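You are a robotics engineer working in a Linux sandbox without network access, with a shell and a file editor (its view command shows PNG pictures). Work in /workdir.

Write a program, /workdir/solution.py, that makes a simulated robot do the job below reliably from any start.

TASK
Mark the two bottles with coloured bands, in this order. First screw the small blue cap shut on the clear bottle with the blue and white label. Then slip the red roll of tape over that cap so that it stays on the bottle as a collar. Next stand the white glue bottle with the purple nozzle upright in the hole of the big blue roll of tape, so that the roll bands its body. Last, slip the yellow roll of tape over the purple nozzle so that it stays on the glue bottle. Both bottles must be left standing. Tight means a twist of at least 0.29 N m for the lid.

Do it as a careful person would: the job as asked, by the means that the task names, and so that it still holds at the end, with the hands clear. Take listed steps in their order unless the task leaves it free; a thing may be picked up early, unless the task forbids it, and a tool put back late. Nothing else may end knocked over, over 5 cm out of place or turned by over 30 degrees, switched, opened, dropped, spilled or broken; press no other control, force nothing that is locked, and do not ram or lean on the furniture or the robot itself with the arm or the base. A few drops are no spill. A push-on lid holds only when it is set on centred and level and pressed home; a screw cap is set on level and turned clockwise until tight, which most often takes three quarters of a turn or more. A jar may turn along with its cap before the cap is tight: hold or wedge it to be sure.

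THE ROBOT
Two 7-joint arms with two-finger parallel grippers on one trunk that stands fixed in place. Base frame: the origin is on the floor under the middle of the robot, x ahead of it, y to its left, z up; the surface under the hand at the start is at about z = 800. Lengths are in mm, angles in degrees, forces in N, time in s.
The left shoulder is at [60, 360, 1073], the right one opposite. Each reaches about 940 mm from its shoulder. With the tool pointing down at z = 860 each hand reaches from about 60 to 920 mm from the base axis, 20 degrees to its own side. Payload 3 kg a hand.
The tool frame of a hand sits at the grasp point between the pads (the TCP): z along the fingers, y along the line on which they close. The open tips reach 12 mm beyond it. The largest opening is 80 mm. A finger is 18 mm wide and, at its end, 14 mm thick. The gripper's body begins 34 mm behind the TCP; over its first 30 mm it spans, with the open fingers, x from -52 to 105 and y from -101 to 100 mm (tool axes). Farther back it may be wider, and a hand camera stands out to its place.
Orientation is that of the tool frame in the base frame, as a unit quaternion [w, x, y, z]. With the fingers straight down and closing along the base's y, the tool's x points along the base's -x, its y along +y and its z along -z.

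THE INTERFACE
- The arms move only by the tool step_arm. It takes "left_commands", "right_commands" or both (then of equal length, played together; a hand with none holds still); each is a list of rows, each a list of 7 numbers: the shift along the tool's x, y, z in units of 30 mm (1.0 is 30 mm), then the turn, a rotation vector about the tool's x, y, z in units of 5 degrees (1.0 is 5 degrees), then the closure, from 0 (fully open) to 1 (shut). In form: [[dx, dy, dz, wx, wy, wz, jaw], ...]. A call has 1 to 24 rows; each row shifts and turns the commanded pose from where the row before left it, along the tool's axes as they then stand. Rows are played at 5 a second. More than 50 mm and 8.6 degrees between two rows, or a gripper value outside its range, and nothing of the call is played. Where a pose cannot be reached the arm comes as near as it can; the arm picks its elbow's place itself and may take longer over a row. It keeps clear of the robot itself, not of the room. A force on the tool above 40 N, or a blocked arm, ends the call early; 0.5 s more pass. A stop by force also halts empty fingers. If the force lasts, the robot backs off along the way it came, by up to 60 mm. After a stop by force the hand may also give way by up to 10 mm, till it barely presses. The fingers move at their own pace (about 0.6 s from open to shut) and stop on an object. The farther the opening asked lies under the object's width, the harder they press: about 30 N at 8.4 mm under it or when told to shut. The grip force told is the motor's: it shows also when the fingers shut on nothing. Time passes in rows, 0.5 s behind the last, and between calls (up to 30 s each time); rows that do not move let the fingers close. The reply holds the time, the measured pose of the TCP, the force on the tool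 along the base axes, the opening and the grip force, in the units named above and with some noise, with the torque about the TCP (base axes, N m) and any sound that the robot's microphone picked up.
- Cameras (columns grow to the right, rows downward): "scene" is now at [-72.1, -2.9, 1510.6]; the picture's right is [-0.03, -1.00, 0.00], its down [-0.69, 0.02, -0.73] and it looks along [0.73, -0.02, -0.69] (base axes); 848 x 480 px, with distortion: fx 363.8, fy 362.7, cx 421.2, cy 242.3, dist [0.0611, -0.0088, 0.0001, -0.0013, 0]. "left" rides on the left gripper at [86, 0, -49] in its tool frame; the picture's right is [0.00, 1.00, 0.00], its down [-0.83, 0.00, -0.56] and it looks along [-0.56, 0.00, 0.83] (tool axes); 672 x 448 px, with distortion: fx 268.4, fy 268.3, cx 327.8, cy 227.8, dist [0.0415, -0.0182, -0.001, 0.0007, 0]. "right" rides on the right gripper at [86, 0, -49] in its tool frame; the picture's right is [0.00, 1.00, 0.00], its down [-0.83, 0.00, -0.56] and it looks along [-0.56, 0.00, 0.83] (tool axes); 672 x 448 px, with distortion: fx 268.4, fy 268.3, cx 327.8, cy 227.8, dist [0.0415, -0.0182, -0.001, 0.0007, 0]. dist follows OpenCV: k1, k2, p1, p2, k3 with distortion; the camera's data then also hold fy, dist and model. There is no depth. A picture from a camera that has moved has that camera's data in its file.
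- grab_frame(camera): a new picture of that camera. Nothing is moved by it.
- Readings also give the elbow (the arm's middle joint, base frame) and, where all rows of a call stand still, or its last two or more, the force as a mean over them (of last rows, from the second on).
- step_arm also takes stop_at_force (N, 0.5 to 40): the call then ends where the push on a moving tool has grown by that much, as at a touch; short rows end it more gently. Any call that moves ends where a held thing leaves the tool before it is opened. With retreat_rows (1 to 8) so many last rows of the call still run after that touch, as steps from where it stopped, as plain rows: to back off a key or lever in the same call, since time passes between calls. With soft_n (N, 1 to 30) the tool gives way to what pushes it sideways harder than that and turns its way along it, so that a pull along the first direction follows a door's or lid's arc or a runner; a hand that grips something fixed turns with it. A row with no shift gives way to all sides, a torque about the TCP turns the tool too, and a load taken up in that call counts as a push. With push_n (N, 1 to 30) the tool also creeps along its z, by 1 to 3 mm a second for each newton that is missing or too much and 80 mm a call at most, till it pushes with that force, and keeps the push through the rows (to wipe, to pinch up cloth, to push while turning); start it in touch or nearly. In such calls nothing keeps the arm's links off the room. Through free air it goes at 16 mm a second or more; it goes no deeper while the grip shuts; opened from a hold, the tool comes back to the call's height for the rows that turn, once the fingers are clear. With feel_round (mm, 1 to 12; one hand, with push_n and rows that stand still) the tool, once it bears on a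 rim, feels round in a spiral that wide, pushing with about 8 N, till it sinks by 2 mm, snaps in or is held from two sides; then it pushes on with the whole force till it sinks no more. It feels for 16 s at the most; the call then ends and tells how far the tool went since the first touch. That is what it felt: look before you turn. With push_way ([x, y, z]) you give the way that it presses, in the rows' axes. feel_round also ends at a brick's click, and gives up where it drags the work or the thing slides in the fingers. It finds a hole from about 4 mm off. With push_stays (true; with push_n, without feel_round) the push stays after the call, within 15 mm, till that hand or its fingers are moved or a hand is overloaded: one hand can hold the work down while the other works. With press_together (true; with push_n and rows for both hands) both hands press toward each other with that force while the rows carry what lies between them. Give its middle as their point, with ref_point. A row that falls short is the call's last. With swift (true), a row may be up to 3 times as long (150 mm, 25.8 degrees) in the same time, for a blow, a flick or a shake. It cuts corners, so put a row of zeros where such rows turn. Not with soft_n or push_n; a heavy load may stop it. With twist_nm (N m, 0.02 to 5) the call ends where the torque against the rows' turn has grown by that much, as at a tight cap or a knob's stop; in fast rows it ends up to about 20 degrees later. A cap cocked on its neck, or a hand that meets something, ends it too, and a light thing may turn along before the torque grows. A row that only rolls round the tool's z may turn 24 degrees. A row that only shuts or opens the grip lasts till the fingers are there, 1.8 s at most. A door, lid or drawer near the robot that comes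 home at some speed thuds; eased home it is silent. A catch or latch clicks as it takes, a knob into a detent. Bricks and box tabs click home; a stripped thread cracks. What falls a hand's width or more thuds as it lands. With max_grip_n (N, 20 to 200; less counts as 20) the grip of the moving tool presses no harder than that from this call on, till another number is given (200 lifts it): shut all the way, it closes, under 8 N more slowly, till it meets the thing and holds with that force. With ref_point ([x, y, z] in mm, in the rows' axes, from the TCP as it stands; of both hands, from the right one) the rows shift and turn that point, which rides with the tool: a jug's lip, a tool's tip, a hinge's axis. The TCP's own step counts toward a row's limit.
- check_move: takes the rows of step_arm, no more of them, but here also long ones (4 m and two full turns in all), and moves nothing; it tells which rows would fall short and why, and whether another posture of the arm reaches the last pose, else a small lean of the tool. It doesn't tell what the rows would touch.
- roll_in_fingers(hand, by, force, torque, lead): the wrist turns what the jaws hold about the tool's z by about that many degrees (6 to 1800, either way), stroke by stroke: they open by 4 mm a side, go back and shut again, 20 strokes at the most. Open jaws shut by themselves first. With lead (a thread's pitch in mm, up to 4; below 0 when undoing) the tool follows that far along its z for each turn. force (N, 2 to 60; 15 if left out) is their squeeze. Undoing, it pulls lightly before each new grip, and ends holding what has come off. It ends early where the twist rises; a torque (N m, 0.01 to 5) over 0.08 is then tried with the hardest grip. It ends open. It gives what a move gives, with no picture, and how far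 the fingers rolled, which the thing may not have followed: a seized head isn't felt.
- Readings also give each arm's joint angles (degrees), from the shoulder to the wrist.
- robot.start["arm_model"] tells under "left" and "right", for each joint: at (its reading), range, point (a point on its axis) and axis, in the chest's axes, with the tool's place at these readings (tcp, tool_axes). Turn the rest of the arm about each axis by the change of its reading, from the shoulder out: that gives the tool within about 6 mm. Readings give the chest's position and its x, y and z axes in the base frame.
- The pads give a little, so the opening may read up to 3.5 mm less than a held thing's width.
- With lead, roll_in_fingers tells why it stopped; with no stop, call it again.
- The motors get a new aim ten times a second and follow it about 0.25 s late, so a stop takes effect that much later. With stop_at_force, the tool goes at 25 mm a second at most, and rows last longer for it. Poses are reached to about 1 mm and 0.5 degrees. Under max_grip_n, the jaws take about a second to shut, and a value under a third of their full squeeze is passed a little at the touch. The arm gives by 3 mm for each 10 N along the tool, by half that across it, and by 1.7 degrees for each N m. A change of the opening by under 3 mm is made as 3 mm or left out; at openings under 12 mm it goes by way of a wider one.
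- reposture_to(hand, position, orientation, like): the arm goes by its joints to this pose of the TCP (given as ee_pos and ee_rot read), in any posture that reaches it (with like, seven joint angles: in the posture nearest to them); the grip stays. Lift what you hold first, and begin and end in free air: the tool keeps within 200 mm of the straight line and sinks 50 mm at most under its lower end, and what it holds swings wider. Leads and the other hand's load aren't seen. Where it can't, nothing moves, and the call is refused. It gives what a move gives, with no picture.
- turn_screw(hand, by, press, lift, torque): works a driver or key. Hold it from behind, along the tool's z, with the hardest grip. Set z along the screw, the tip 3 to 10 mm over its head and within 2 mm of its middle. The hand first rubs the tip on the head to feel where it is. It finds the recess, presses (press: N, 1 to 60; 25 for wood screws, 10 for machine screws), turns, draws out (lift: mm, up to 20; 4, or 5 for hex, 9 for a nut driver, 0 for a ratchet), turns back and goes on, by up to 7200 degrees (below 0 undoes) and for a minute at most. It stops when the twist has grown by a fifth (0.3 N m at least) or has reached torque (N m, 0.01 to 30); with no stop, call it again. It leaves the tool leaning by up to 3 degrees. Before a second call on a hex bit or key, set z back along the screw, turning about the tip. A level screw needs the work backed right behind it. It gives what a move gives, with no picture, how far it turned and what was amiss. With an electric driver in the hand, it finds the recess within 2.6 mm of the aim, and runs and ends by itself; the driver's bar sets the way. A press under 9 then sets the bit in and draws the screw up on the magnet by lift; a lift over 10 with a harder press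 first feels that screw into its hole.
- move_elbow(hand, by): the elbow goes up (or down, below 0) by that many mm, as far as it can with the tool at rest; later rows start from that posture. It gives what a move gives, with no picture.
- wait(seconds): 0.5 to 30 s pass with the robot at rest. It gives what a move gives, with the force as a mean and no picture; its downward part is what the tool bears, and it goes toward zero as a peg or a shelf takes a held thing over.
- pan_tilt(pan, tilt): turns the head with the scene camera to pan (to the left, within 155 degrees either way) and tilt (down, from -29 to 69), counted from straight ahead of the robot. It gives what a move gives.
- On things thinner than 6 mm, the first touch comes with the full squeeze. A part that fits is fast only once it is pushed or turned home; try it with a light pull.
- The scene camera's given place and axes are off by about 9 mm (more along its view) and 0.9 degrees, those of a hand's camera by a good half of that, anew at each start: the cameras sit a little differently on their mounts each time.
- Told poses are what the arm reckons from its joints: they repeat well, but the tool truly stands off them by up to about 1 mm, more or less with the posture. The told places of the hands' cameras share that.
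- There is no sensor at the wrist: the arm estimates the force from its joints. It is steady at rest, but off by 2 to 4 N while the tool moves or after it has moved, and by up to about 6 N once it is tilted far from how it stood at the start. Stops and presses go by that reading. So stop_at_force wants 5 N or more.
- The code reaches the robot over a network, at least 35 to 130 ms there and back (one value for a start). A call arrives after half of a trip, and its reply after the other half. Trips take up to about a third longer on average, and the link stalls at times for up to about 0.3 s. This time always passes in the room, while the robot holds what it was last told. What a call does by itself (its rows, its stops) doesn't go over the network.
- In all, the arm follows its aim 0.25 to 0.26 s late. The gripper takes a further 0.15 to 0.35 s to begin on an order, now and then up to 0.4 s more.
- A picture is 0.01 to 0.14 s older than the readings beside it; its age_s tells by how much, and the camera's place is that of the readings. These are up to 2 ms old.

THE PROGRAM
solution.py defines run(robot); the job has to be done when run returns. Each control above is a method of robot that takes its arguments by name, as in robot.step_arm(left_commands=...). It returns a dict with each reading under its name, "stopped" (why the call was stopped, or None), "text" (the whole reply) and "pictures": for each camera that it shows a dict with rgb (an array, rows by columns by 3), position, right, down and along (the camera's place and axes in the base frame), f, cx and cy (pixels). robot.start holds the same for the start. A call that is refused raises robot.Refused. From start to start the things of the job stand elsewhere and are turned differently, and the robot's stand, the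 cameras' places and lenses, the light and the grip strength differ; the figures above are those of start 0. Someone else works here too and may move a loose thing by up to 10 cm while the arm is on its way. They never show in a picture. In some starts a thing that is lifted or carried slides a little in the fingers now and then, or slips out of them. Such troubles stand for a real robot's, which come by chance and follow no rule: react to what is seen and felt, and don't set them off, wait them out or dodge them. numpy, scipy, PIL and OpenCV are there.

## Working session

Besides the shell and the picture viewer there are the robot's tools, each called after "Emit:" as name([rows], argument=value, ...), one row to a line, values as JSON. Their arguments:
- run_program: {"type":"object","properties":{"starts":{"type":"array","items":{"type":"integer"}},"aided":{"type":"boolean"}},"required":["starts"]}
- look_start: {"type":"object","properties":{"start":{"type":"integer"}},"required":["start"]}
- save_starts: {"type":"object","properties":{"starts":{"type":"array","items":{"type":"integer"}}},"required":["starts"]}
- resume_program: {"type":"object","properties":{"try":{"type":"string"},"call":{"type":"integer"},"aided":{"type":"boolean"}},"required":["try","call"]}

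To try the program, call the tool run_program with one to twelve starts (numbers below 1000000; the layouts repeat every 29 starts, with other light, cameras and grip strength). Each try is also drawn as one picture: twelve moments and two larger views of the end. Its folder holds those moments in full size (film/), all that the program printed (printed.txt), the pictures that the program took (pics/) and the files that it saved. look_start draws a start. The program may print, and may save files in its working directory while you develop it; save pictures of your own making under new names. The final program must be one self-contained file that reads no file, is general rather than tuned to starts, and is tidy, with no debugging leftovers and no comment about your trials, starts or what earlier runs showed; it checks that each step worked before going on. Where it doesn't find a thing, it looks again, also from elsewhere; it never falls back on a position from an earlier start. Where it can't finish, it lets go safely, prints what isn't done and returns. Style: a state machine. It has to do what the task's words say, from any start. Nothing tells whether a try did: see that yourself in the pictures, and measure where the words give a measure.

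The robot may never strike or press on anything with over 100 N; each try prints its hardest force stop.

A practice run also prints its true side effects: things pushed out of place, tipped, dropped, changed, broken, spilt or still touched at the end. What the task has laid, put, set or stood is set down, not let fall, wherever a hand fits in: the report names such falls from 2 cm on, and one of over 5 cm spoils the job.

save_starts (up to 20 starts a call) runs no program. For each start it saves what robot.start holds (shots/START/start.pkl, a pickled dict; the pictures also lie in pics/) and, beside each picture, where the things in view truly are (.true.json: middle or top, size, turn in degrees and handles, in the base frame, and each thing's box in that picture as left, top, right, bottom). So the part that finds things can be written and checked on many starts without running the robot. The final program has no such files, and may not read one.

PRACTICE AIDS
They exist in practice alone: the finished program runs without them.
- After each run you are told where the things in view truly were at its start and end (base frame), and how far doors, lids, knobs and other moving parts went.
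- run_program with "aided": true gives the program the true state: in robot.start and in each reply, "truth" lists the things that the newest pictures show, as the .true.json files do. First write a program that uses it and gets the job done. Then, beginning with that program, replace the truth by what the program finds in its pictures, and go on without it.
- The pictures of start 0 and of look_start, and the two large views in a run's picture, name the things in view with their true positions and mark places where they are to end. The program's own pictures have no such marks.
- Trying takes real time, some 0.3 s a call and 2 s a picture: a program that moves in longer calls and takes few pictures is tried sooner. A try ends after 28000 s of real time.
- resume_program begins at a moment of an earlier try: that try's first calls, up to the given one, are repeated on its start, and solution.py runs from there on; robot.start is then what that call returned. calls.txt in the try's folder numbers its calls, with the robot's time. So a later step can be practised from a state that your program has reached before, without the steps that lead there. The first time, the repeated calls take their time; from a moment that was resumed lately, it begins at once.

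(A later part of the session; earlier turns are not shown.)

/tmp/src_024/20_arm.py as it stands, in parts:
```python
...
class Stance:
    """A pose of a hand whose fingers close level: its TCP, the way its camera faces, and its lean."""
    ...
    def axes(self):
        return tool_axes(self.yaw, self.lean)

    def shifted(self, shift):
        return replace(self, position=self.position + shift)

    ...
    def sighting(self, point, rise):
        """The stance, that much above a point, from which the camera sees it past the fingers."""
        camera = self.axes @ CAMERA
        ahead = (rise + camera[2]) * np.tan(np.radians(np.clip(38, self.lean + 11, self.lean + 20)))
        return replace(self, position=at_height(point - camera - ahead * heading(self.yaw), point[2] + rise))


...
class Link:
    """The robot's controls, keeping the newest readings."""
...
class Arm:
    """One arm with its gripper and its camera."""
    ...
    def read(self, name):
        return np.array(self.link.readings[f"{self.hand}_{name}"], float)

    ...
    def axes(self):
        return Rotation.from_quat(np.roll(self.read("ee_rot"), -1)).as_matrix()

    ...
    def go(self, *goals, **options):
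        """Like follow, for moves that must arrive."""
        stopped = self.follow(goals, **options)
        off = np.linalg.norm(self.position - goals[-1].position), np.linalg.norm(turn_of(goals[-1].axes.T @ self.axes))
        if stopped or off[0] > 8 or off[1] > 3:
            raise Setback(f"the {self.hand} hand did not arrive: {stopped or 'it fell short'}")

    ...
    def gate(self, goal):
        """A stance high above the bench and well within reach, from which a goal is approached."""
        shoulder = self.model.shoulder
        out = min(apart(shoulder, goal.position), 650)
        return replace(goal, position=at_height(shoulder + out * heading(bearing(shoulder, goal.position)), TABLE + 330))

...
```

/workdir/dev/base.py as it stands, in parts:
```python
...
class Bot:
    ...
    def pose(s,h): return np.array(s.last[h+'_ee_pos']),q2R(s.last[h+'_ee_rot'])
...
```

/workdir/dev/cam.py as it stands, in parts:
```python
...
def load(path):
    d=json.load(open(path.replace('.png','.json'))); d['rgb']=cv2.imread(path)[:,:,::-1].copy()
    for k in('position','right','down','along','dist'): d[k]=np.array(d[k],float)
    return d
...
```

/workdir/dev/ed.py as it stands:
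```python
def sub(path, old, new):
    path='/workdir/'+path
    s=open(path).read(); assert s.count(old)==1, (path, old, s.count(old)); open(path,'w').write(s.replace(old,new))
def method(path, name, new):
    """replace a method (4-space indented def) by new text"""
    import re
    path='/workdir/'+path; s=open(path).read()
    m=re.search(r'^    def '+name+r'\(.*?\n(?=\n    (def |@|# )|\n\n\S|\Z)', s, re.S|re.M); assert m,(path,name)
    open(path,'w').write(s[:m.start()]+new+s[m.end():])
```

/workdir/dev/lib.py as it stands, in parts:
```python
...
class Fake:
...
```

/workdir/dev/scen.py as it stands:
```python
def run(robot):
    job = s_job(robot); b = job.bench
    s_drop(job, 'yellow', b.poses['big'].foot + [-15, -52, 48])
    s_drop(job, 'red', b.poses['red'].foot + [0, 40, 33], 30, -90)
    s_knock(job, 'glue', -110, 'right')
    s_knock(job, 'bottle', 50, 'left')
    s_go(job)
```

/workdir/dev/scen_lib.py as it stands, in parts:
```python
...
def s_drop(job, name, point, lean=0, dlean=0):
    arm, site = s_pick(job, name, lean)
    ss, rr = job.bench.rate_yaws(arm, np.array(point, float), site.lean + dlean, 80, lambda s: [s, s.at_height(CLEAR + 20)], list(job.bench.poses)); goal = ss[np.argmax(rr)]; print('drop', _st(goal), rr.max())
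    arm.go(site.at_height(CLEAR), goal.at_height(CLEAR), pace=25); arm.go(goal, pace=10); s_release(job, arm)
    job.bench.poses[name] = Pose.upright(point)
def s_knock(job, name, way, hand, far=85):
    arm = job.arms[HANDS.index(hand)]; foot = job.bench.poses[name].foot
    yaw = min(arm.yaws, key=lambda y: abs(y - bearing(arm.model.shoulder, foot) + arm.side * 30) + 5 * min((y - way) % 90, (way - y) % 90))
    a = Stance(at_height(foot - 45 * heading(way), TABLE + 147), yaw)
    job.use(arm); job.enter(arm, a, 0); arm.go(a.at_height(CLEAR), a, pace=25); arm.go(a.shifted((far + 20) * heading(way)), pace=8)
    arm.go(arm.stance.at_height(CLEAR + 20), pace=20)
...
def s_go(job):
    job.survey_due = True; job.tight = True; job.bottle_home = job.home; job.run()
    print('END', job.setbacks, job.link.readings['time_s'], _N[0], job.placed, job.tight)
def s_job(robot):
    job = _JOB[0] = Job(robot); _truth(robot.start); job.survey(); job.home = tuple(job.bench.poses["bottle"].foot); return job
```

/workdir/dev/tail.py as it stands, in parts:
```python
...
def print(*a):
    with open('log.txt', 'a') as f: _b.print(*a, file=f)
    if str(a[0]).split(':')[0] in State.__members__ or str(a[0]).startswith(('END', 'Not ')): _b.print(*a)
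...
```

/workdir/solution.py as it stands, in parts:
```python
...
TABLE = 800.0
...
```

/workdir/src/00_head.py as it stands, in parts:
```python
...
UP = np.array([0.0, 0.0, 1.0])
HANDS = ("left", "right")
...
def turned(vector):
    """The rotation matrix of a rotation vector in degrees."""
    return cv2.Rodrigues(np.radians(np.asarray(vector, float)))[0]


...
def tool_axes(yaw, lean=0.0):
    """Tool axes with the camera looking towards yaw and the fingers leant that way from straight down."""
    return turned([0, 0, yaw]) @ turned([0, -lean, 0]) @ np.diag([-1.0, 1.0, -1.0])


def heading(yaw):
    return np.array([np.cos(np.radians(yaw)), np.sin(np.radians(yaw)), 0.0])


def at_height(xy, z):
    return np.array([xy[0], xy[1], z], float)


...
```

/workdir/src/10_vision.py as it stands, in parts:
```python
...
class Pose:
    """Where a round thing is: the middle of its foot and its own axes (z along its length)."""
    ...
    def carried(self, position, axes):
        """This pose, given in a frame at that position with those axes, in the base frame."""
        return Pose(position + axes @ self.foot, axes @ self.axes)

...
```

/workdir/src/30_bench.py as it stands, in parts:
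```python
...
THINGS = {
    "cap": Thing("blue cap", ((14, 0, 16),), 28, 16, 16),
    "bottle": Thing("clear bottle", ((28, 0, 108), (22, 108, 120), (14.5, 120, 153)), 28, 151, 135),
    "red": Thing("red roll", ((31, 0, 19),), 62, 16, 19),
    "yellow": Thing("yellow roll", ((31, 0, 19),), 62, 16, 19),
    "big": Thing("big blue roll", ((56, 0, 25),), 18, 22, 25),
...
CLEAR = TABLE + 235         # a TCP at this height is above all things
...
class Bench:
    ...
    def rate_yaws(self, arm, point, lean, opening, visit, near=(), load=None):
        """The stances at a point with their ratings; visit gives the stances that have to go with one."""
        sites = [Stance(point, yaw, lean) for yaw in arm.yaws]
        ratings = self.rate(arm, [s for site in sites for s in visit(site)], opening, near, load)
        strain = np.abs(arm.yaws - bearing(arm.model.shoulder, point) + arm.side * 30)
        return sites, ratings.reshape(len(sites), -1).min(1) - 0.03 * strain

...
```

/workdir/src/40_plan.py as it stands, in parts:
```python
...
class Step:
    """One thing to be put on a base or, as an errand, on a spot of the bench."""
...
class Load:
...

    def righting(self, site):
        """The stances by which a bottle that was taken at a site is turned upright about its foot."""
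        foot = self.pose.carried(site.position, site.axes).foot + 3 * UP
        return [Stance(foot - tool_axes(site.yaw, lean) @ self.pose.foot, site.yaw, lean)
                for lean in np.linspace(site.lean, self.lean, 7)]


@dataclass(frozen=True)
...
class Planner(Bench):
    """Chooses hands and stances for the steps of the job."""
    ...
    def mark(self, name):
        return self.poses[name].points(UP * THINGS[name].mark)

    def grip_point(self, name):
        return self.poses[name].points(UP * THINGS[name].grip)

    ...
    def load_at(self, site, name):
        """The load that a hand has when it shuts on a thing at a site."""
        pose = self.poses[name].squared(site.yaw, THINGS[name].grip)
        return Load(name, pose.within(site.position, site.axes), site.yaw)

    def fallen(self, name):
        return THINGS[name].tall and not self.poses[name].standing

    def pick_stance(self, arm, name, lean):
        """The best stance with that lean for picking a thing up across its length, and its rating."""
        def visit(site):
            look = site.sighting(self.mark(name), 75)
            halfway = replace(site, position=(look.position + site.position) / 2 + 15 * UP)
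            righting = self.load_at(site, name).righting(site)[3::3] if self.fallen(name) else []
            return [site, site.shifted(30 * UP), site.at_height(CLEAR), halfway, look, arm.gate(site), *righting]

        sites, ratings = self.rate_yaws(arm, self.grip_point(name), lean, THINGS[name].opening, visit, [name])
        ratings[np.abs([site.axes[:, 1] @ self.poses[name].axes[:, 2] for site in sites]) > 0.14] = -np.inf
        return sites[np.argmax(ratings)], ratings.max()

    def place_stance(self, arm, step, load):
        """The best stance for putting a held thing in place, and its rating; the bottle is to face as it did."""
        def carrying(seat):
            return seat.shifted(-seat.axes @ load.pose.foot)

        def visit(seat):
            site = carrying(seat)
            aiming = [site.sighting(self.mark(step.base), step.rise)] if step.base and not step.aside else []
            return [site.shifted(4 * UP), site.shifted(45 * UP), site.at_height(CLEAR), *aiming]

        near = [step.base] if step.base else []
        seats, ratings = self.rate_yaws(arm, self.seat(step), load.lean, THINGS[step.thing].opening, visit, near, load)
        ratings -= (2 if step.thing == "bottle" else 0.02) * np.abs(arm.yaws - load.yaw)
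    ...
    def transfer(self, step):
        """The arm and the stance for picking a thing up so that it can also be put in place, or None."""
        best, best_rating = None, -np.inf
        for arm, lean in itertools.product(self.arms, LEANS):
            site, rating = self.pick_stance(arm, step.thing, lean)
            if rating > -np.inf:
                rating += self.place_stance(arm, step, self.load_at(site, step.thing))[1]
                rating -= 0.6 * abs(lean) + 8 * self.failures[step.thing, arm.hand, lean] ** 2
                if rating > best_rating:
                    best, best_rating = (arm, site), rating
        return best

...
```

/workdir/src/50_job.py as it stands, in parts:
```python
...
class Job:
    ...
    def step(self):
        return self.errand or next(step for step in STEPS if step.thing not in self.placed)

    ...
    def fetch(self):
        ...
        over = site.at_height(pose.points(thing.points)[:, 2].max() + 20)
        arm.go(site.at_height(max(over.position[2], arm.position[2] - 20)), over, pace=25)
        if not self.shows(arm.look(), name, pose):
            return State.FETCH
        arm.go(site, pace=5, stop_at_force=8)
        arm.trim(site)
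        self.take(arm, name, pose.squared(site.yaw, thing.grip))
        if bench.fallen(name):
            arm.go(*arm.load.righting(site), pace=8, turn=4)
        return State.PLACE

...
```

```bash
cd /workdir && python3 - <<'E'
import sys; sys.path.insert(0,'dev')
from ed import *
sub('src/40_plan.py','''
    def righting(self, site):
        """The stances by which a bottle that was taken at a site is turned upright about its foot."""
        foot = self.pose.carried(site.position, site.axes).foot + 3 * UP
        return [Stance(foot - tool_axes(site.yaw, lean) @ self.pose.foot, site.yaw, lean)
                for lean in np.linspace(site.lean, self.lean, 7)]
''','')
method('src/40_plan.py','pick_stance','''    def pick_stance(self, arm, name, lean):
        """The best stance with that lean for picking a thing up across its length, and its rating."""
        def visit(site):
            look = site.sighting(self.mark(name), 75)
            halfway = replace(site, position=(look.position + site.position) / 2 + 15 * UP)
            return [site, site.shifted(30 * UP), site.at_height(CLEAR), halfway, look, arm.gate(site)]

        sites, ratings = self.rate_yaws(arm, self.grip_point(name), lean, THINGS[name].opening, visit, [name])
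        _, askew, upward = np.array([self.poses[name].axes[:, 2] @ site.axes for site in sites]).T
        ratings[(np.abs(askew) > 0.14) | (upward > 0.1)] = -np.inf
        return sites[np.argmax(ratings)], ratings.max()

    def righting(self, arm, site, load):
        """The stances by which a fallen bottle, taken at a site, is turned upright about its foot, and their rating."""
        def way(end):
            shares = np.arange(2, 13) / 12
            yaws, leans = np.interp(shares, (0.3, 1), (site.yaw, end.yaw)), site.lean + shares * (end.lean - site.lean)
            return [Stance(end.position - tool_axes(*angles) @ load.pose.foot, *angles) for angles in zip(yaws, leans)]

        foot = load.pose.carried(site.position, site.axes).foot + 3 * UP
        ends, ratings = self.rate_yaws(arm, foot, load.lean, THINGS[load.name].width, way, [load.name])
        ratings -= 0.1 * np.abs(arm.yaws - site.yaw)
        return way(ends[np.argmax(ratings)]), ratings.max()
''')
sub('src/40_plan.py','''                rating += self.place_stance(arm, step, self.load_at(site, step.thing))[1]
''','''                load = self.load_at(site, step.thing)
                rating += self.place_stance(arm, step, load)[1]
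                rating += self.righting(arm, site, load)[1] if self.fallen(step.thing) else 0
''')
sub('src/50_job.py','arm.go(*arm.load.righting(site), pace=8, turn=4)','arm.go(*bench.righting(arm, site, arm.load)[0], pace=10, turn=5)')
E
cat > dev/t16.py <<'E'
import os; os.environ['OMP_NUM_THREADS']='1'; os.environ['OPENBLAS_NUM_THREADS']='1'
exec(open('dev/lib.py').read())
link=Link(Fake(0)); arms=[Arm(link,h) for h in HANDS]
for foot in ((700,-247),(800,-100),(680,0),(760,120)):
  out=''
  for way in range(-175,180,30):
    b=Planner(arms); b.poses={'glue':Pose(np.array([*foot,821.]),turned(90*heading(way+90)))}
    p=b.transfer(Step('glue',spot=(*foot,800)))
    out+=f' {way}:'+(f"{p[0].hand[0]}{p[1].yaw:.0f}/{p[1].lean}>{b.righting(*p,b.load_at(p[1],'glue'))[0][-1].yaw:.0f}" if p else 'X')
  print(foot,out)
E
time python3 dev/t16.py
```

```text
(700, -247)  -175:r-0/0>90 -145:r30/0>90 -115:r60/0>90 -85:r90/0>90 -55:r120/15>120 -25:r150/0>150 5:X 35:X 65:r60/0>60 95:r90/0>90 125:r120/0>120 155:r-30/0>-60
(800, -100)  -175:r180/-15>45 -145:r30/30>180 -115:r60/30>150 -85:r90/0>165 -55:X -25:X 5:X 35:X 65:X 95:X 125:r120/0>90 155:r150/-15>60
(680, 0)  -175:r-0/0>-75 -145:l-150/0>-120 -115:l-120/0>-120 -85:r90/0>120 -55:r120/0>120 -25:X 5:X 35:X 65:l-120/0>-120 95:l-90/0>-120 125:r120/0>120 155:r150/0>120
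(760, 120)  -175:l-180/-15>-75 -145:l30/0>90 -115:l-120/0>-105 -85:X -55:X -25:X 5:X 35:X 65:l-120/0>-120 95:l-90/0>-120 125:l-60/0>-120 155:l-30/0>-165
real	0m41.968s
user	0m41.724s
sys	0m0.228s
```

```bash
cd /workdir && cat src/*.py dev/tail.py dev/scen_lib.py dev/scen.py > solution.py; python3 -c "import solution"
```

```text
(no output)
```

Emit:
resume_program(try="024_start39", call=117, aided=true)

```text
start 39: the program ran to its end; ended at 837 s after 339 calls; force stops 0; side effects: insulating tape tipped; picture: runs/030_start39/film.png
truly, at the start (base frame, mm): alcohol bottle middle [707.0, 78.0, 874.0], turned 118.0 degrees; insulating tape middle [675.0, 289.0, 809.0], turned 30.0 degrees; glue bottle middle [721.0, -248.0, 887.0], turned 91.0 degrees; masking tape middle [654.0, -62.0, 812.0], turned 68.0 degrees; insulating tape middle [610.0, -483.0, 809.0], turned -115.0 degrees; lid middle [670.0, 200.0, 808.0], turned -90.0 degrees
truly, at the end (base frame, mm): alcohol bottle middle [714.0, 72.0, 874.0], turned -50.0 degrees; insulating tape middle [714.0, 73.0, 930.0], turned -140.0 degrees; glue bottle middle [654.0, -64.0, 887.0], turned -146.0 degrees; masking tape middle [654.0, -62.0, 812.0], turned 68.0 degrees; insulating tape middle [654.0, -65.0, 930.0], turned -75.0 degrees; lid middle [714.0, 72.0, 943.0], turned 87.0 degrees; blue battery plug middle [885.0, -28.0, 804.0], turned 0.0 degrees; red lead of the blue battery middle [896.0, 25.0, 804.0]; black lead of the blue battery middle [906.0, 25.0, 803.0]; right tricopter motor middle [960.0, -229.0, 822.0], turned to -0.0 degrees (shut 0.0, open 360.0); flight battery middle [885.0, 100.0, 814.0], turned -90.0 degrees; thin bamboo skewer middle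 [999.0, -104.0, 809.0], turned 131.0 degrees; tricopter frame middle [1049.0, -354.0, 835.0], turned -180.0 degrees; white cable tie middle [1040.0, -177.0, 802.0], turned 130.0 degrees; front left propeller middle [1059.0, 7.0, 835.0], turned -90.0 degrees; front left motor middle [1059.0, 7.0, 827.0], turned to -0.0 degrees (shut 0.0, open 360.0)
truly, parts that move: arming switch slides from 0 (shut) to 10 (open) mm: 0 at the start, 0 to 0 on the way, 0 at the end; beeper switch slides from 0 (shut) to 10 (open) mm: 0 at the start, 0 to 0 on the way, 0 at the end; pitch stick turns from -26 (shut) to 26 (open) degrees: 0 at the start, 0 to 0 on the way, 0 at the end; throttle stick turns from -26 (shut) to 26 (open) degrees: -26 at the start, -26 to -26 on the way, -26 at the end; radio power switch slides from 0 (shut) to 10 (open) mm: 0 at the start, 0 to 0 on the way, 0 at the end; flight camera turns from 0 (shut) to 50 (open) degrees: 17 at the start, 17 to 17 on the way, 17 at the end; tail tricopter motor turns from 0 (shut) to 360 (open) degrees: -0 at the start, -0 to -0 on the way, -0 at the end; right tricopter motor turns from 0 (shut) to 360 (open) degrees: -0 at the start, -0 to -0 on the way, -0 at the end
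VERIFY: the clear bottle is not in its place
VERIFY: the glue bottle is not in its place
END 2 837.3 339 {'cap', 'red', 'yellow', 'glue'} True
```

```bash
cd /workdir && sed -n '/TRUE bottle/,$p' runs/030_start39/log.txt | grep -v "found\|placed\|^    {\|stop at\|TRUE cap" | cut -c1-150 | sed -n '4,200p'
```

```text
    LOCATE capped (2.7, array([705.8, 107.7, 833.2]), array([62.2, 78.2, -4. ]))
    LOCATE red (4.43, array([677. , 326.1, 831.1]), array([25.3, 96.7,  0.6]))
    LOCATE glue (2.22, array([ 703.2, -240. ,  822.1]), array([-86.8, -49.7,  -0.7]))
    plan bottle [705.8 107.7 800. ] ('left', '([799.7 225.8 827.1] yaw 45 lean 0)')
#106 t=411 FETCH
    plan bottle [705.8 107.7 800. ] ('left', '([799.7 225.8 827.1] yaw 45 lean 0)')
    #111 find bottle off 0.1 worth 0.68 err [-47.3 -59.3]
    #113 find bottle off 0.7 worth 0.66 err [-47.3 -58.7]
    #117 held: none
    #119 held: none
      #120 HELD bottle true-believed [10.2 -8.3 -9.9] tilt 29 w 26.9
      #121 HELD bottle true-believed [ -9.5 -13.2  -0.8] tilt 10 w 26.9
      #122 HELD bottle true-believed [-12.3 -10.9   0. ] tilt 14 w 26.9
#122 t=471 PLACE
      #123 HELD bottle true-believed [  3.8 -16.9   0.5] tilt 14 w 26.9
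    #125 LOWER bottle pushes 2 ends -0.1 force [-0.9  5.4 -0.5]
      #126 TRUE bottle [710.  90. 877.] -> [714.  73. 874.] tilt 0
#127 t=482 VERIFY
VERIFY: the clear bottle is not in its place
#133 t=490 RECOVER
#136 t=498 SURVEY
    LOCATE red (4.42, array([677.1, 326.1, 831. ]), array([25.2, 96.8,  0.6]))
    LOCATE glue (2.19, array([ 703.6, -240.8,  822.4]), array([-87. , -49.2,  -0.9]))
    plan glue [ 703.6 -240.8  800. ] ('right', '([ 575.6 -313.1  821.1] yaw 30 lean 0)')
#166 t=538 FETCH
    plan glue [ 703.6 -240.8  800. ] ('right', '([ 575.6 -313.1  821.1] yaw 30 lean 0)')
    #170 find glue off 0.2 worth 1.00 err [76.8 43.2]
    #172 find glue off 1.1 worth 1.00 err [76.  42.5]
    #178 held glue seen-guess [-2.7 -0.1 -0.4] tilt 89.0 grip 0.0 w 56.0
    #180 held glue seen-guess [ 0.3  0.2 -0.2] tilt 89.1 grip 26.0 w 28.6
      #181 HELD glue true-believed [ -2.4 -11.2  -5.1] tilt 16 w 28.6
      #182 HELD glue true-believed [  3.  -12.9   0.3] tilt 9 w 28.6
#182 t=585 PLACE
    #185 LOWER glue pushes 2 ends 0.9 force [0.6 1.  1.6]
      #186 TRUE glue [ 707. -254.  889.] -> [ 711. -266.  888.] tilt 1
#187 t=596 VERIFY
VERIFY: the glue bottle is not in its place
#193 t=604 RECOVER
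#196 t=610 SURVEY
    LOCATE red (4.47, array([677.2, 326.1, 831.1]), array([25.4, 96.7,  0.6]))
#226 t=651 FETCH
    plan red None ('left', '([681.2 341.6 831.2] yaw -105 lean 0)')
    #231 find red off 0.5 worth 0.72 err [-2.8 -9.4]
    #233 find red off 0.2 worth 0.68 err [-2.7 -9.2]
    #239 held red seen-guess [-0.3 -0.1  0.4] tilt 89.7 grip 0.1 w 79.8
    #241 held red seen-guess [-0.3 -0.3 -0.3] tilt 89.9 grip 26.0 w 60.2
#241 t=685 PLACE
      #242 HELD red true-believed [ 0.6  0.8 -1. ] tilt 115 w 60.2
      #243 HELD red true-believed [-0.6 -1.1 -0.7] tilt 175 w 60.2
      #244 HELD red true-believed [-1.  -1.5 -0.3] tilt 179 w 60.2
    #245 held red seen-guess [-0.7  0.9  0.5] tilt 0.4 grip 26.2 w 60.2
    #245 find bottle off 1.7 worth 0.90 err [-1.5 -1.7]
    #248 held red seen-guess [-0.4  0.8  0.4] tilt 0.4 grip 25.6 w 60.2
    #248 find bottle none
    #251 LOWER red pushes 2 ends -0.3 force [ 2.5  6.1 -0.4]
#253 t=716 VERIFY
#255 t=718 FETCH
    plan glue None ('right', '([ 711.1 -268.2  947. ] yaw 45 lean 0)')
    #260 find glue off 0.6 worth 0.69 err [-1.4  0. ]
    #262 find glue off 0.2 worth 0.70 err [-1.5 -0.1]
    #268 held glue seen-guess [-2.2 -0.8  1.3] tilt 0.8 grip 0.0 w 55.7
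    #270 held glue seen-guess [ 0.3  0.6 -0.1] tilt 2.0 grip 25.8 w 29.0
#270 t=738 PLACE
      #271 HELD glue true-believed [2.2 0.8 0.2] tilt 0 w 29.0
    #272 held glue seen-guess [ 0.  -0.5 -0.4] tilt 2.4 grip 26.1 w 29.0
    #272 find big off 0.2 worth 0.93 err [-0.2 -0.6]
    #274 held glue seen-guess [ 1.3 -0.4 -1.2] tilt 3.0 grip 26.1 w 29.0
    #274 find big off 0.4 worth 0.77 err [-0.2 -1. ]
    #277 LOWER glue pushes 2 ends 0.2 force [-0.9 -1.6 -1.5]
#279 t=754 VERIFY
    #283 find big off 0.9 worth 0.67 err [0.2 0.2]
#283 t=758 FETCH
    plan yellow None ('right', '([ 630.7 -145.9  816. ] yaw 75 lean 30)')
    #287 find yellow off 0.6 worth 1.00 err [ 0.  -0.4]
    #289 find yellow off 0.2 worth 0.99 err [-0.2 -0.5]
    #293 held yellow seen-guess [ 0.1 -0.1  0.3] tilt 0.4 grip 0.2 w 79.8
    #295 held yellow seen-guess [ 0.1  0.1 -0. ] tilt 0.5 grip 26.1 w 59.5
#295 t=772 PLACE
      #296 HELD yellow true-believed [0.8 0.7 0.3] tilt 0 w 59.5
    #297 held yellow seen-guess [ 1.  -0.  -0.9] tilt 1.5 grip 26.0 w 59.5
    #297 find glue off 1.8 worth 0.66 err [-1.1 -2.4]
    #299 held yellow seen-guess [ 1.   0.2 -0.9] tilt 1.9 grip 25.5 w 59.5
    #299 find glue off 1.0 worth 0.79 err [-1.5 -3.3]
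    #303 LOWER yellow pushes 3 ends -0.5 force [ 0.5  1.1 -0.1]
#305 t=791 VERIFY
#307 t=793 SURVEY
END 2 837.3 339 {'cap', 'red', 'yellow', 'glue'} True
```

```bash
cd /workdir && python3 - <<'E'
import sys; sys.path.insert(0,'dev')
from ed import *
method('src/40_plan.py','righting','''    def righting(self, arm, site, load):
        """The stances by which a fallen bottle, taken at a site, is turned upright about its foot, and their rating.

        The foot sinks as the bottle rises, so that its rim stays near the bench and it can't sag in the fingers.
        """
        def way(end):
            yaws, leans = np.interp(shares, (0.3, 1), (site.yaw, end.yaw)), site.lean + shares * (end.lean - site.lean)
            return [Stance(foot - tool_axes(yaw, lean) @ load.pose.foot, yaw, lean)
                    for foot, yaw, lean in zip(feet, yaws, leans)]

        pose, shares = load.pose.carried(site.position, site.axes), np.arange(2, 13) / 12
        risen = 1 - np.sin(np.radians(pose.tilt) * (1 - shares)) / np.sin(np.radians(pose.tilt))
        feet = pose.foot - np.outer(risen, 0.75 * min(pose.foot[2] - TABLE, 35) * UP)
        ends, ratings = self.rate_yaws(arm, pose.foot, load.lean, THINGS[load.name].width, way, [load.name])
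        ratings -= 0.1 * np.abs(arm.yaws - site.yaw)
        return way(ends[np.argmax(ratings)]), ratings.max()
''')
E
cat > dev/scen.py <<'E'
def run(robot):
    job = s_job(robot); b = job.bench
    s_drop(job, 'yellow', b.poses['big'].foot + [-20, -64, 46])
    s_drop(job, 'red', [880, 96, 850])
    s_knock(job, 'glue', -70, 'right')
    s_knock(job, 'bottle', 100, 'left')
    s_go(job)
E
cat src/*.py dev/tail.py dev/scen_lib.py dev/scen.py > solution.py; python3 -c "import solution"
```

```text
(no output)
```

Emit:
resume_program(try="024_start39", call=117, aided=true)

```text
start 39: the program crashed; ended at 333 s after 61 calls; force stops 0; side effects: insulating tape is still touched; picture: runs/031_start39/film.png
truly, at the start (base frame, mm): alcohol bottle middle [707.0, 78.0, 874.0], turned 118.0 degrees; insulating tape middle [675.0, 289.0, 809.0], turned 30.0 degrees; glue bottle middle [721.0, -248.0, 887.0], turned 91.0 degrees; masking tape middle [654.0, -62.0, 812.0], turned 68.0 degrees; insulating tape middle [610.0, -483.0, 809.0], turned -115.0 degrees; lid middle [670.0, 200.0, 808.0], turned -90.0 degrees
truly, at the end (base frame, mm): alcohol bottle middle [707.0, 78.0, 874.0], turned 107.0 degrees; insulating tape middle [824.0, 171.0, 1027.0], turned -82.0 degrees; glue bottle middle [721.0, -248.0, 887.0], turned 91.0 degrees; masking tape middle [654.0, -62.0, 812.0], turned 68.0 degrees; insulating tape middle [634.0, -132.0, 825.0], turned -64.0 degrees; lid middle [707.0, 78.0, 943.0], turned -116.0 degrees; flight battery middle [885.0, 100.0, 814.0], turned -90.0 degrees; arming switch middle [879.0, 320.0, 840.0], slid to 0.0 (shut 0.0, open 10.0); pitch stick middle [923.0, 317.0, 851.0], turned to 0.0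 degrees (shut -26.0, open 26.0); red lead of the blue battery middle [896.0, 25.0, 804.0]; black lead of the blue battery middle [906.0, 25.0, 803.0]; radio power switch middle [927.0, 365.0, 840.0], slid to 0.0 (shut 0.0, open 10.0); radio transmitter middle [919.0, 360.0, 818.0], turned -90.0 degrees; blue battery plug middle [885.0, -28.0, 804.0], turned 0.0 degrees; throttle stick middle [914.0, 403.0, 849.0], turned to -26.0 degrees (shut -26.0, open 26.0); beeper switch middle [879.0, 410.0, 840.0], slid to 0.0 (shut 0.0, open 10.0)
truly, parts that move: arming switch slides from 0 (shut) to 10 (open) mm: 0 at the start, 0 to 0 on the way, 0 at the end; beeper switch slides from 0 (shut) to 10 (open) mm: 0 at the start, 0 to 0 on the way, 0 at the end; pitch stick turns from -26 (shut) to 26 (open) degrees: 0 at the start, 0 to 0 on the way, 0 at the end; throttle stick turns from -26 (shut) to 26 (open) degrees: -26 at the start, -26 to -26 on the way, -26 at the end; radio power switch slides from 0 (shut) to 10 (open) mm: 0 at the start, 0 to 0 on the way, 0 at the end; flight camera turns from 0 (shut) to 50 (open) degrees: 17 at the start, 17 to 17 on the way, 17 at the end; tail tricopter motor turns from 0 (shut) to 360 (open) degrees: -0 at the start, -0 to -0 on the way, -0 at the end; right tricopter motor turns from 0 (shut) to 360 (open) degrees: -0 at the start, -0 to -0 on the way, -0 at the end
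Traceback (most recent call last):
  File "solution.py", line 1734, in run
    s_drop(job, 'red', [880, 96, 850])
    ~~~~~~^^^^^^^^^^^^^^^^^^^^^^^^^^^^
  File "solution.py", line 1714, in s_drop
    arm.go(site.at_height(CLEAR), goal.at_height(CLEAR), pace=25); arm.go(goal, pace=10); s_release(job, arm)
    ~~~~~~^^^^^^^^^^^^^^^^^^^^^^^^^^^^^^^^^^^^^^^^^^^^^^^^^^^^^^^
  File "solution.py", line 659, in go
    raise Setback(f"the {self.hand} hand did not arrive: {stopped or 'it fell short'}")
<run_path>.Setback: the left hand did not arrive: it fell short
```

```bash
cd /workdir && sed -n '/TRUE yellow/,$p' runs/031_start39/log.txt | grep -v "found\|placed\|^    {\|stop at\|TRUE cap" | cut -c1-150
```

```text
      #42 TRUE yellow [ 636. -128.  839.] -> [ 634. -132.  825.] tilt 32
      #47 TRUE red [675. 289. 809.] -> [738. 286. 809.] tilt 0
    #49 find red off 63.3 worth 0.99 err [-0.4  0.5]
    #51 find red off 63.5 worth 0.98 err [-0.2  0.7]
    #56 find red off 0.3 worth 0.99 err [-0.5  0.6]
drop ([880.  96. 850.] yaw -210 lean 0) -inf
      #60 HELD red true-believed [-0.5 -0.2 -0.3] tilt 0 w 61.4
      #61 OFF [-56.4  75.5  -1.1] [  0.1  -0.  -69.6] [   9.9   59.9   12.5   31.   -10.9   89.8 -124. ]
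```

```bash
cd /workdir && sed -i 's/\[880, 96, 850\]/[632, 668, 840]/' dev/scen.py && cat src/*.py dev/tail.py dev/scen_lib.py dev/scen.py > solution.py; python3 -c "import solution"
```

```text
(no output)
```

Emit:
resume_program(try="024_start39", call=117, aided=true)

```text
start 39: the program ran to its end; ended at 2111 s after 797 calls; force stops 0; side effects: glue bottle tipped; alcohol was pushed out of place; picture: runs/032_start39/film.png
truly, at the start (base frame, mm): alcohol bottle middle [707.0, 78.0, 874.0], turned 118.0 degrees; insulating tape middle [675.0, 289.0, 809.0], turned 30.0 degrees; glue bottle middle [721.0, -248.0, 887.0], turned 91.0 degrees; masking tape middle [654.0, -62.0, 812.0], turned 68.0 degrees; insulating tape middle [610.0, -483.0, 809.0], turned -115.0 degrees; lid middle [670.0, 200.0, 808.0], turned -90.0 degrees
truly, at the end (base frame, mm): alcohol bottle middle [769.0, 139.0, 874.0], turned 175.0 degrees; insulating tape middle [660.0, 671.0, 818.0], turned 27.0 degrees; glue bottle middle [819.0, -287.0, 821.0], turned 64.0 degrees; masking tape middle [654.0, -62.0, 812.0], turned 68.0 degrees; insulating tape middle [632.0, -130.0, 825.0], turned -65.0 degrees
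truly, parts that move: arming switch slides from 0 (shut) to 10 (open) mm: 0 at the start, 0 to 0 on the way, 0 at the end; beeper switch slides from 0 (shut) to 10 (open) mm: 0 at the start, 0 to 0 on the way, 0 at the end; pitch stick turns from -26 (shut) to 26 (open) degrees: 0 at the start, 0 to 0 on the way, 0 at the end; throttle stick turns from -26 (shut) to 26 (open) degrees: -26 at the start, -26 to -26 on the way, -26 at the end; radio power switch slides from 0 (shut) to 10 (open) mm: 0 at the start, 0 to 0 on the way, 0 at the end; flight camera turns from 0 (shut) to 50 (open) degrees: 17 at the start, 17 to 17 on the way, 17 at the end; tail tricopter motor turns from 0 (shut) to 360 (open) degrees: -0 at the start, -0 to -0 on the way, -0 at the end; right tricopter motor turns from 0 (shut) to 360 (open) degrees: -0 at the start, -0 to -0 on the way, -0 at the end
VERIFY: the clear bottle is not in its place
SURVEY: no hand can stand the glue bottle up
SURVEY: no hand can stand the glue bottle up
SURVEY: no hand can stand the glue bottle up
SURVEY: no hand can stand the glue bottle up
SURVEY: no hand can stand the glue bottle up
SURVEY: no hand can stand the glue bottle up
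SURVEY: no hand can stand the glue bottle up
SURVEY: no hand can stand the glue bottle up
SURVEY: no hand can stand the glue bottle up
SURVEY: no hand can stand the glue bottle up
Not done: putting the red roll in its place, putting the glue bottle in its place, putting the yellow roll in its place
END 11 2110.9 797 {'cap'} True
```

```bash
cd /workdir && sed -n '/TRUE yellow/,$p' runs/032_start39/log.txt | grep -v "found\|placed\|^    {\|stop at\|TRUE cap" | cut -c1-130 | sed -n '6,200p'
```

```text
drop ([632. 668. 840.] yaw -30 lean 0) 76.15141258341244
      #60 HELD red true-believed [ 0.4  0.2 -0.3] tilt 0 w 61.4
      #63 TRUE red [632. 667. 835.] -> [660. 671. 818.] tilt 17
      #69 TRUE glue [ 721. -248.  887.] -> [ 819. -287.  821.] tilt 90
      #75 TRUE bottle [707.  78. 874.] -> [701. 178. 828.] tilt 90
      #76 TRUE bottle [701. 178. 828.] -> [738. 181. 828.] tilt 90
#76 t=369 SURVEY
    LOCATE capped (2.85, array([748. , 107.1, 840.6]), array([-12.6,  98.8,  -8.9]))
    LOCATE red []
    LOCATE yellow (7.04, array([ 633.6, -125.2,  817.2]), array([-16.2, -52.7,  83.5]))
    LOCATE glue []
    LOCATE capped (4.32, array([741.9, 107. , 849.2]), array([ -8.4,  98.6, -14.7]))
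    LOCATE red (5.2, array([657.3, 672.9, 808. ]), array([29.2,  5. , 95.5]))
    LOCATE yellow (14.72, array([ 633.6, -125.1,  816.7]), array([-16.4, -52.6,  83.5]))
    LOCATE glue (3.21, array([ 738.7, -247.1,  822.1]), array([ 89.6, -44.4,  -0.4]))
    plan bottle [741.9 107.  800. ] ('left', '([729.2 255.8 826.9] yaw -90 lean 15)')
#137 t=496 FETCH
    plan bottle [741.9 107.  800. ] ('left', '([729.2 255.8 826.9] yaw -90 lean 15)')
    #141 find bottle off 0.7 worth 0.96 err [  4.  -73.3]
    #143 find bottle off 1.3 worth 0.96 err [  4.8 -72.2]
    #149 held bottle seen-guess [5.3 0.3 0.9] tilt 97.4 grip 0.1 w 54.1
    #151 held bottle seen-guess [ 1.9 -1.2 -0.6] tilt 97.5 grip 25.2 w 27.4
      #152 HELD bottle true-believed [11.4 15.1 -8. ] tilt 13 w 27.2
      #153 HELD bottle true-believed [12.9 14.9  0.6] tilt 17 w 27.2
#153 t=553 PLACE
    #156 LOWER bottle pushes 2 ends -0.4 force [ 1.6 -1.5  1.4]
      #157 TRUE bottle [756. 122. 877.] -> [769. 139. 874.] tilt 0
#158 t=562 VERIFY
VERIFY: the clear bottle is not in its place
#164 t=570 RECOVER
#167 t=577 SURVEY
    LOCATE red (1.96, array([658. , 674.8, 806.6]), array([29. ,  3.4, 95.6]))
    LOCATE yellow (7.0, array([ 633.6, -125.3,  816.5]), array([-15.5, -52.1,  83.9]))
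    LOCATE glue []
    LOCATE red (5.1, array([657.4, 672.9, 807.7]), array([29.1,  5.1, 95.5]))
    LOCATE yellow (14.72, array([ 633.6, -125.2,  816.7]), array([-16.4, -52.3,  83.6]))
    LOCATE glue (3.18, array([ 738.8, -246.8,  821.9]), array([ 89.5, -44.7,  -0.3]))
    plan glue [ 738.8 -246.8  800. ] None
    plan glue [ 758.8 -246.8  800. ] None
    plan glue [ 758.8 -226.8  800. ] None
    plan glue [ 778.8 -246.8  800. ] None
    plan glue [ 778.8 -266.8  800. ] None
    plan glue [ 778.8 -226.8  800. ] None
    plan glue [ 778.8 -206.8  800. ] None
    plan glue [ 798.8 -246.8  800. ] None
    plan glue [ 798.8 -266.8  800. ] None
    plan glue [ 798.8 -226.8  800. ] None
SURVEY: no hand can stand the glue bottle up
#228 t=699 RECOVER
#230 t=732 SURVEY
    LOCATE red []
    LOCATE yellow (7.0, array([ 633.4, -125.2,  816.5]), array([-15.6, -52.2,  83.9]))
    LOCATE glue []
    LOCATE red (5.3, array([657.2, 673. , 807.8]), array([29. ,  5.3, 95.6]))
    LOCATE yellow (14.51, array([ 633.6, -125.1,  816.6]), array([-16.4, -52.4,  83.6]))
    LOCATE glue (3.13, array([ 744. , -240. ,  806.8]), array([ 86.8, -48.9,   9. ]))
    plan glue [ 744. -240.  800.] None
    plan glue [ 744. -260.  800.] None
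    plan glue [ 764. -260.  800.] None
    plan glue [ 744. -280.  800.] None
    plan glue [ 784. -220.  800.] None
    plan glue [ 764. -280.  800.] None
    plan glue [ 784. -280.  800.] None
    plan glue [ 744. -300.  800.] None
    plan glue [ 804. -220.  800.] None
    plan glue [ 764. -300.  800.] None
SURVEY: no hand can stand the glue bottle up
#291 t=853 RECOVER
#293 t=887 SURVEY
    LOCATE red (1.64, array([655.4, 665.9, 815.1]), array([31.1,  7.4, 94.8]))
    LOCATE yellow (7.0, array([ 633.6, -125.2,  816.4]), array([-15.6, -52.1,  83.9]))
    LOCATE glue []
    LOCATE red (5.04, array([657.2, 673.1, 807.8]), array([29.1,  4.9, 95.5]))
    LOCATE yellow (14.38, array([ 633.6, -125.2,  816.6]), array([-16.3, -52.3,  83.7]))
    LOCATE glue (3.18, array([ 741.6, -243.3,  811.9]), array([ 88.1, -46.9,   5.8]))
    plan glue [ 741.6 -243.3  800. ] None
    plan glue [ 761.6 -243.3  800. ] None
    plan glue [ 761.6 -223.3  800. ] None
    plan glue [ 781.6 -243.3  800. ] None
    plan glue [ 721.6 -203.3  800. ] None
    plan glue [ 781.6 -223.3  800. ] None
    plan glue [ 781.6 -203.3  800. ] None
    plan glue [ 801.6 -243.3  800. ] None
    plan glue [ 721.6 -183.3  800. ] None
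    plan glue [ 801.6 -223.3  800. ] None
SURVEY: no hand can stand the glue bottle up
#354 t=1006 RECOVER
#356 t=1040 SURVEY
    LOCATE red (2.08, array([657.6, 674.2, 807.2]), array([29. ,  3.9, 95.6]))
    LOCATE yellow (6.97, array([ 633.6, -125.3,  816.6]), array([-15.7, -52.1,  83.9]))
    LOCATE glue []
    LOCATE red (5.58, array([657.2, 672.7, 808. ]), array([29.2,  5.1, 95.5]))
    LOCATE yellow (14.44, array([ 633.7, -125.2,  816.7]), array([-16.4, -52.3,  83.6]))
    LOCATE glue (3.1, array([ 744.2, -240.9,  804.2]), array([ 86.8, -48.6,  10.7]))
    plan glue [ 744.3 -240.9  800. ] None
    plan glue [ 764.3 -240.9  800. ] None
    plan glue [ 764.3 -220.9  800. ] None
    plan glue [ 784.3 -240.9  800. ] None
    plan glue [ 724.3 -200.9  800. ] None
    plan glue [ 784.3 -220.9  800. ] None
    plan glue [ 784.3 -200.9  800. ] None
    plan glue [ 804.3 -240.9  800. ] None
    plan glue [ 724.3 -180.9  800. ] None
    plan glue [ 804.3 -220.9  800. ] None
SURVEY: no hand can stand the glue bottle up
#417 t=1164 RECOVER
#419 t=1197 SURVEY
    LOCATE red []
    LOCATE yellow (7.0, array([ 633.5, -125.2,  816.4]), array([-15.6, -52.2,  83.8]))
    LOCATE glue []
    LOCATE red (4.92, array([657.2, 670. , 810. ]), array([29.7,  6.1, 95.3]))
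    LOCATE yellow (14.56, array([ 633.6, -125.1,  816.6]), array([-16.4, -52.4,  83.6]))
    LOCATE glue (3.18, array([ 740.3, -244.6,  816.6]), array([ 88.7, -46.1,   3. ]))
    plan glue [ 740.4 -244.6  800. ] None
    plan glue [ 740.4 -264.6  800. ] None
    plan glue [ 760.4 -264.6  800. ] None
    plan glue [ 740.4 -284.6  800. ] None
    plan glue [ 780.4 -224.6  800. ] None
    plan glue [ 760.4 -284.6  800. ] None
    plan glue [ 780.4 -284.6  800. ] None
    plan glue [ 740.4 -304.6  800. ] None
    plan glue [ 800.4 -224.6  800. ] None
    plan glue [ 760.4 -304.6  800. ] None
SURVEY: no hand can stand the glue bottle up
#480 t=1315 RECOVER
#482 t=1349 SURVEY
    LOCATE red []
    LOCATE yellow (6.93, array([ 633.5, -125.2,  816.5]), array([-15.6, -52.1,  83.9]))
    LOCATE glue []
    LOCATE red (5.64, array([657.3, 672.9, 808.1]), array([29.1,  4.9, 95.6]))
    LOCATE yellow (14.58, array([ 633.6, -125.2,  816.6]), array([-16.3, -52.3,  83.7]))
    LOCATE glue (3.2, array([ 740.3, -245.2,  814.7]), array([ 88.9, -45.7,   4.3]))
    plan glue [ 740.3 -245.2  800. ] None
    plan glue [ 760.3 -245.2  800. ] None
    plan glue [ 760.3 -225.2  800. ] None
    plan glue [ 780.3 -245.2  800. ] None
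    plan glue [ 720.3 -205.2  800. ] None
    plan glue [ 780.3 -225.2  800. ] None
    plan glue [ 780.3 -205.2  800. ] None
    plan glue [ 800.3 -245.2  800. ] None
    plan glue [ 720.3 -185.2  800. ] None
    plan glue [ 800.3 -225.2  800. ] None
SURVEY: no hand can stand the glue bottle up
#543 t=1467 RECOVER
#545 t=1501 SURVEY
    LOCATE red (1.95, array([657.8, 674.8, 806.9]), array([29. ,  3.6, 95.6]))
    LOCATE yellow (6.95, array([ 633.8, -125.3,  816.3]), array([-15.4, -51.8,  84.1]))
    LOCATE glue []
    LOCATE red (5.07, array([657.4, 673.1, 807.7]), array([29. ,  5.1, 95.6]))
    LOCATE yellow (13.99, array([ 633.7, -125.2,  816.6]), array([-16.3, -52.2,  83.7]))
    LOCATE glue (3.22, array([ 740.3, -245.5,  813.7]), array([ 88.9, -45.6,   4.9]))
    plan glue [ 740.3 -245.5  800. ] None
    plan glue [ 740.3 -265.5  800. ] None
    plan glue [ 760.3 -265.5  800. ] None
    plan glue [ 740.3 -285.5  800. ] None
    plan glue [ 780.3 -225.5  800. ] None
    plan glue [ 760.3 -285.5  800. ] None
    plan glue [ 780.3 -285.5  800. ] None
    plan glue [ 740.3 -305.5  800. ] None
    plan glue [ 800.3 -225.5  800. ] None
    plan glue [ 760.3 -305.5  800. ] None
SURVEY: no hand can stand the glue bottle up
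#606 t=1618 RECOVER
#608 t=1652 SURVEY
    LOCATE red (1.9, array([657.7, 675. , 806.8]), array([29.2,  3.6, 95.6]))
    LOCATE yellow (6.93, array([ 633.5, -125.4,  816.2]), array([-15.5, -51.9,  84. ]))
    LOCATE glue []
    LOCATE red (4.77, array([657.4, 669.8, 809.9]), array([29.2,  6.8, 95.4]))
    LOCATE yellow (14.53, array([ 633.6, -125.2,  816.5]), array([-16.2, -52.2,  83.7]))
    LOCATE glue (3.13, array([ 739.9, -245.2,  818.1]), array([ 89. , -45.6,   1.9]))
    plan glue [ 739.9 -245.2  800. ] None
    plan glue [ 759.9 -245.2  800. ] None
    plan glue [ 759.9 -225.2  800. ] None
    plan glue [ 779.9 -245.2  800. ] None
    plan glue [ 779.9 -265.2  800. ] None
    plan glue [ 779.9 -225.2  800. ] None
    plan glue [ 779.9 -205.2  800. ] None
    plan glue [ 799.9 -245.2  800. ] None
    plan glue [ 799.9 -265.2  800. ] None
    plan glue [ 799.9 -225.2  800. ] None
SURVEY: no hand can stand the glue bottle up
#669 t=1771 RECOVER
#671 t=1805 SURVEY
    LOCATE red []
    LOCATE yellow (7.0, array([ 633.6, -125.3,  816.4]), array([-15.5, -52.2,  83.9]))
    LOCATE glue []
    LOCATE red (5.06, array([657.3, 672.6, 808.1]), array([29. ,  5.1, 95.6]))
    LOCATE yellow (14.5, array([ 633.6, -125.3,  816.6]), array([-16.3, -52.4,  83.6]))
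    LOCATE glue (3.22, array([ 740.2, -245.2,  815.2]), array([ 88.8, -45.8,   3.9]))
    plan glue [ 740.2 -245.2  800. ] None
    plan glue [ 760.2 -245.2  800. ] None
    plan glue [ 760.2 -225.2  800. ] None
    plan glue [ 780.2 -245.2  800. ] None
    plan glue [ 720.2 -205.2  800. ] None
    plan glue [ 780.2 -225.2  800. ] None
```

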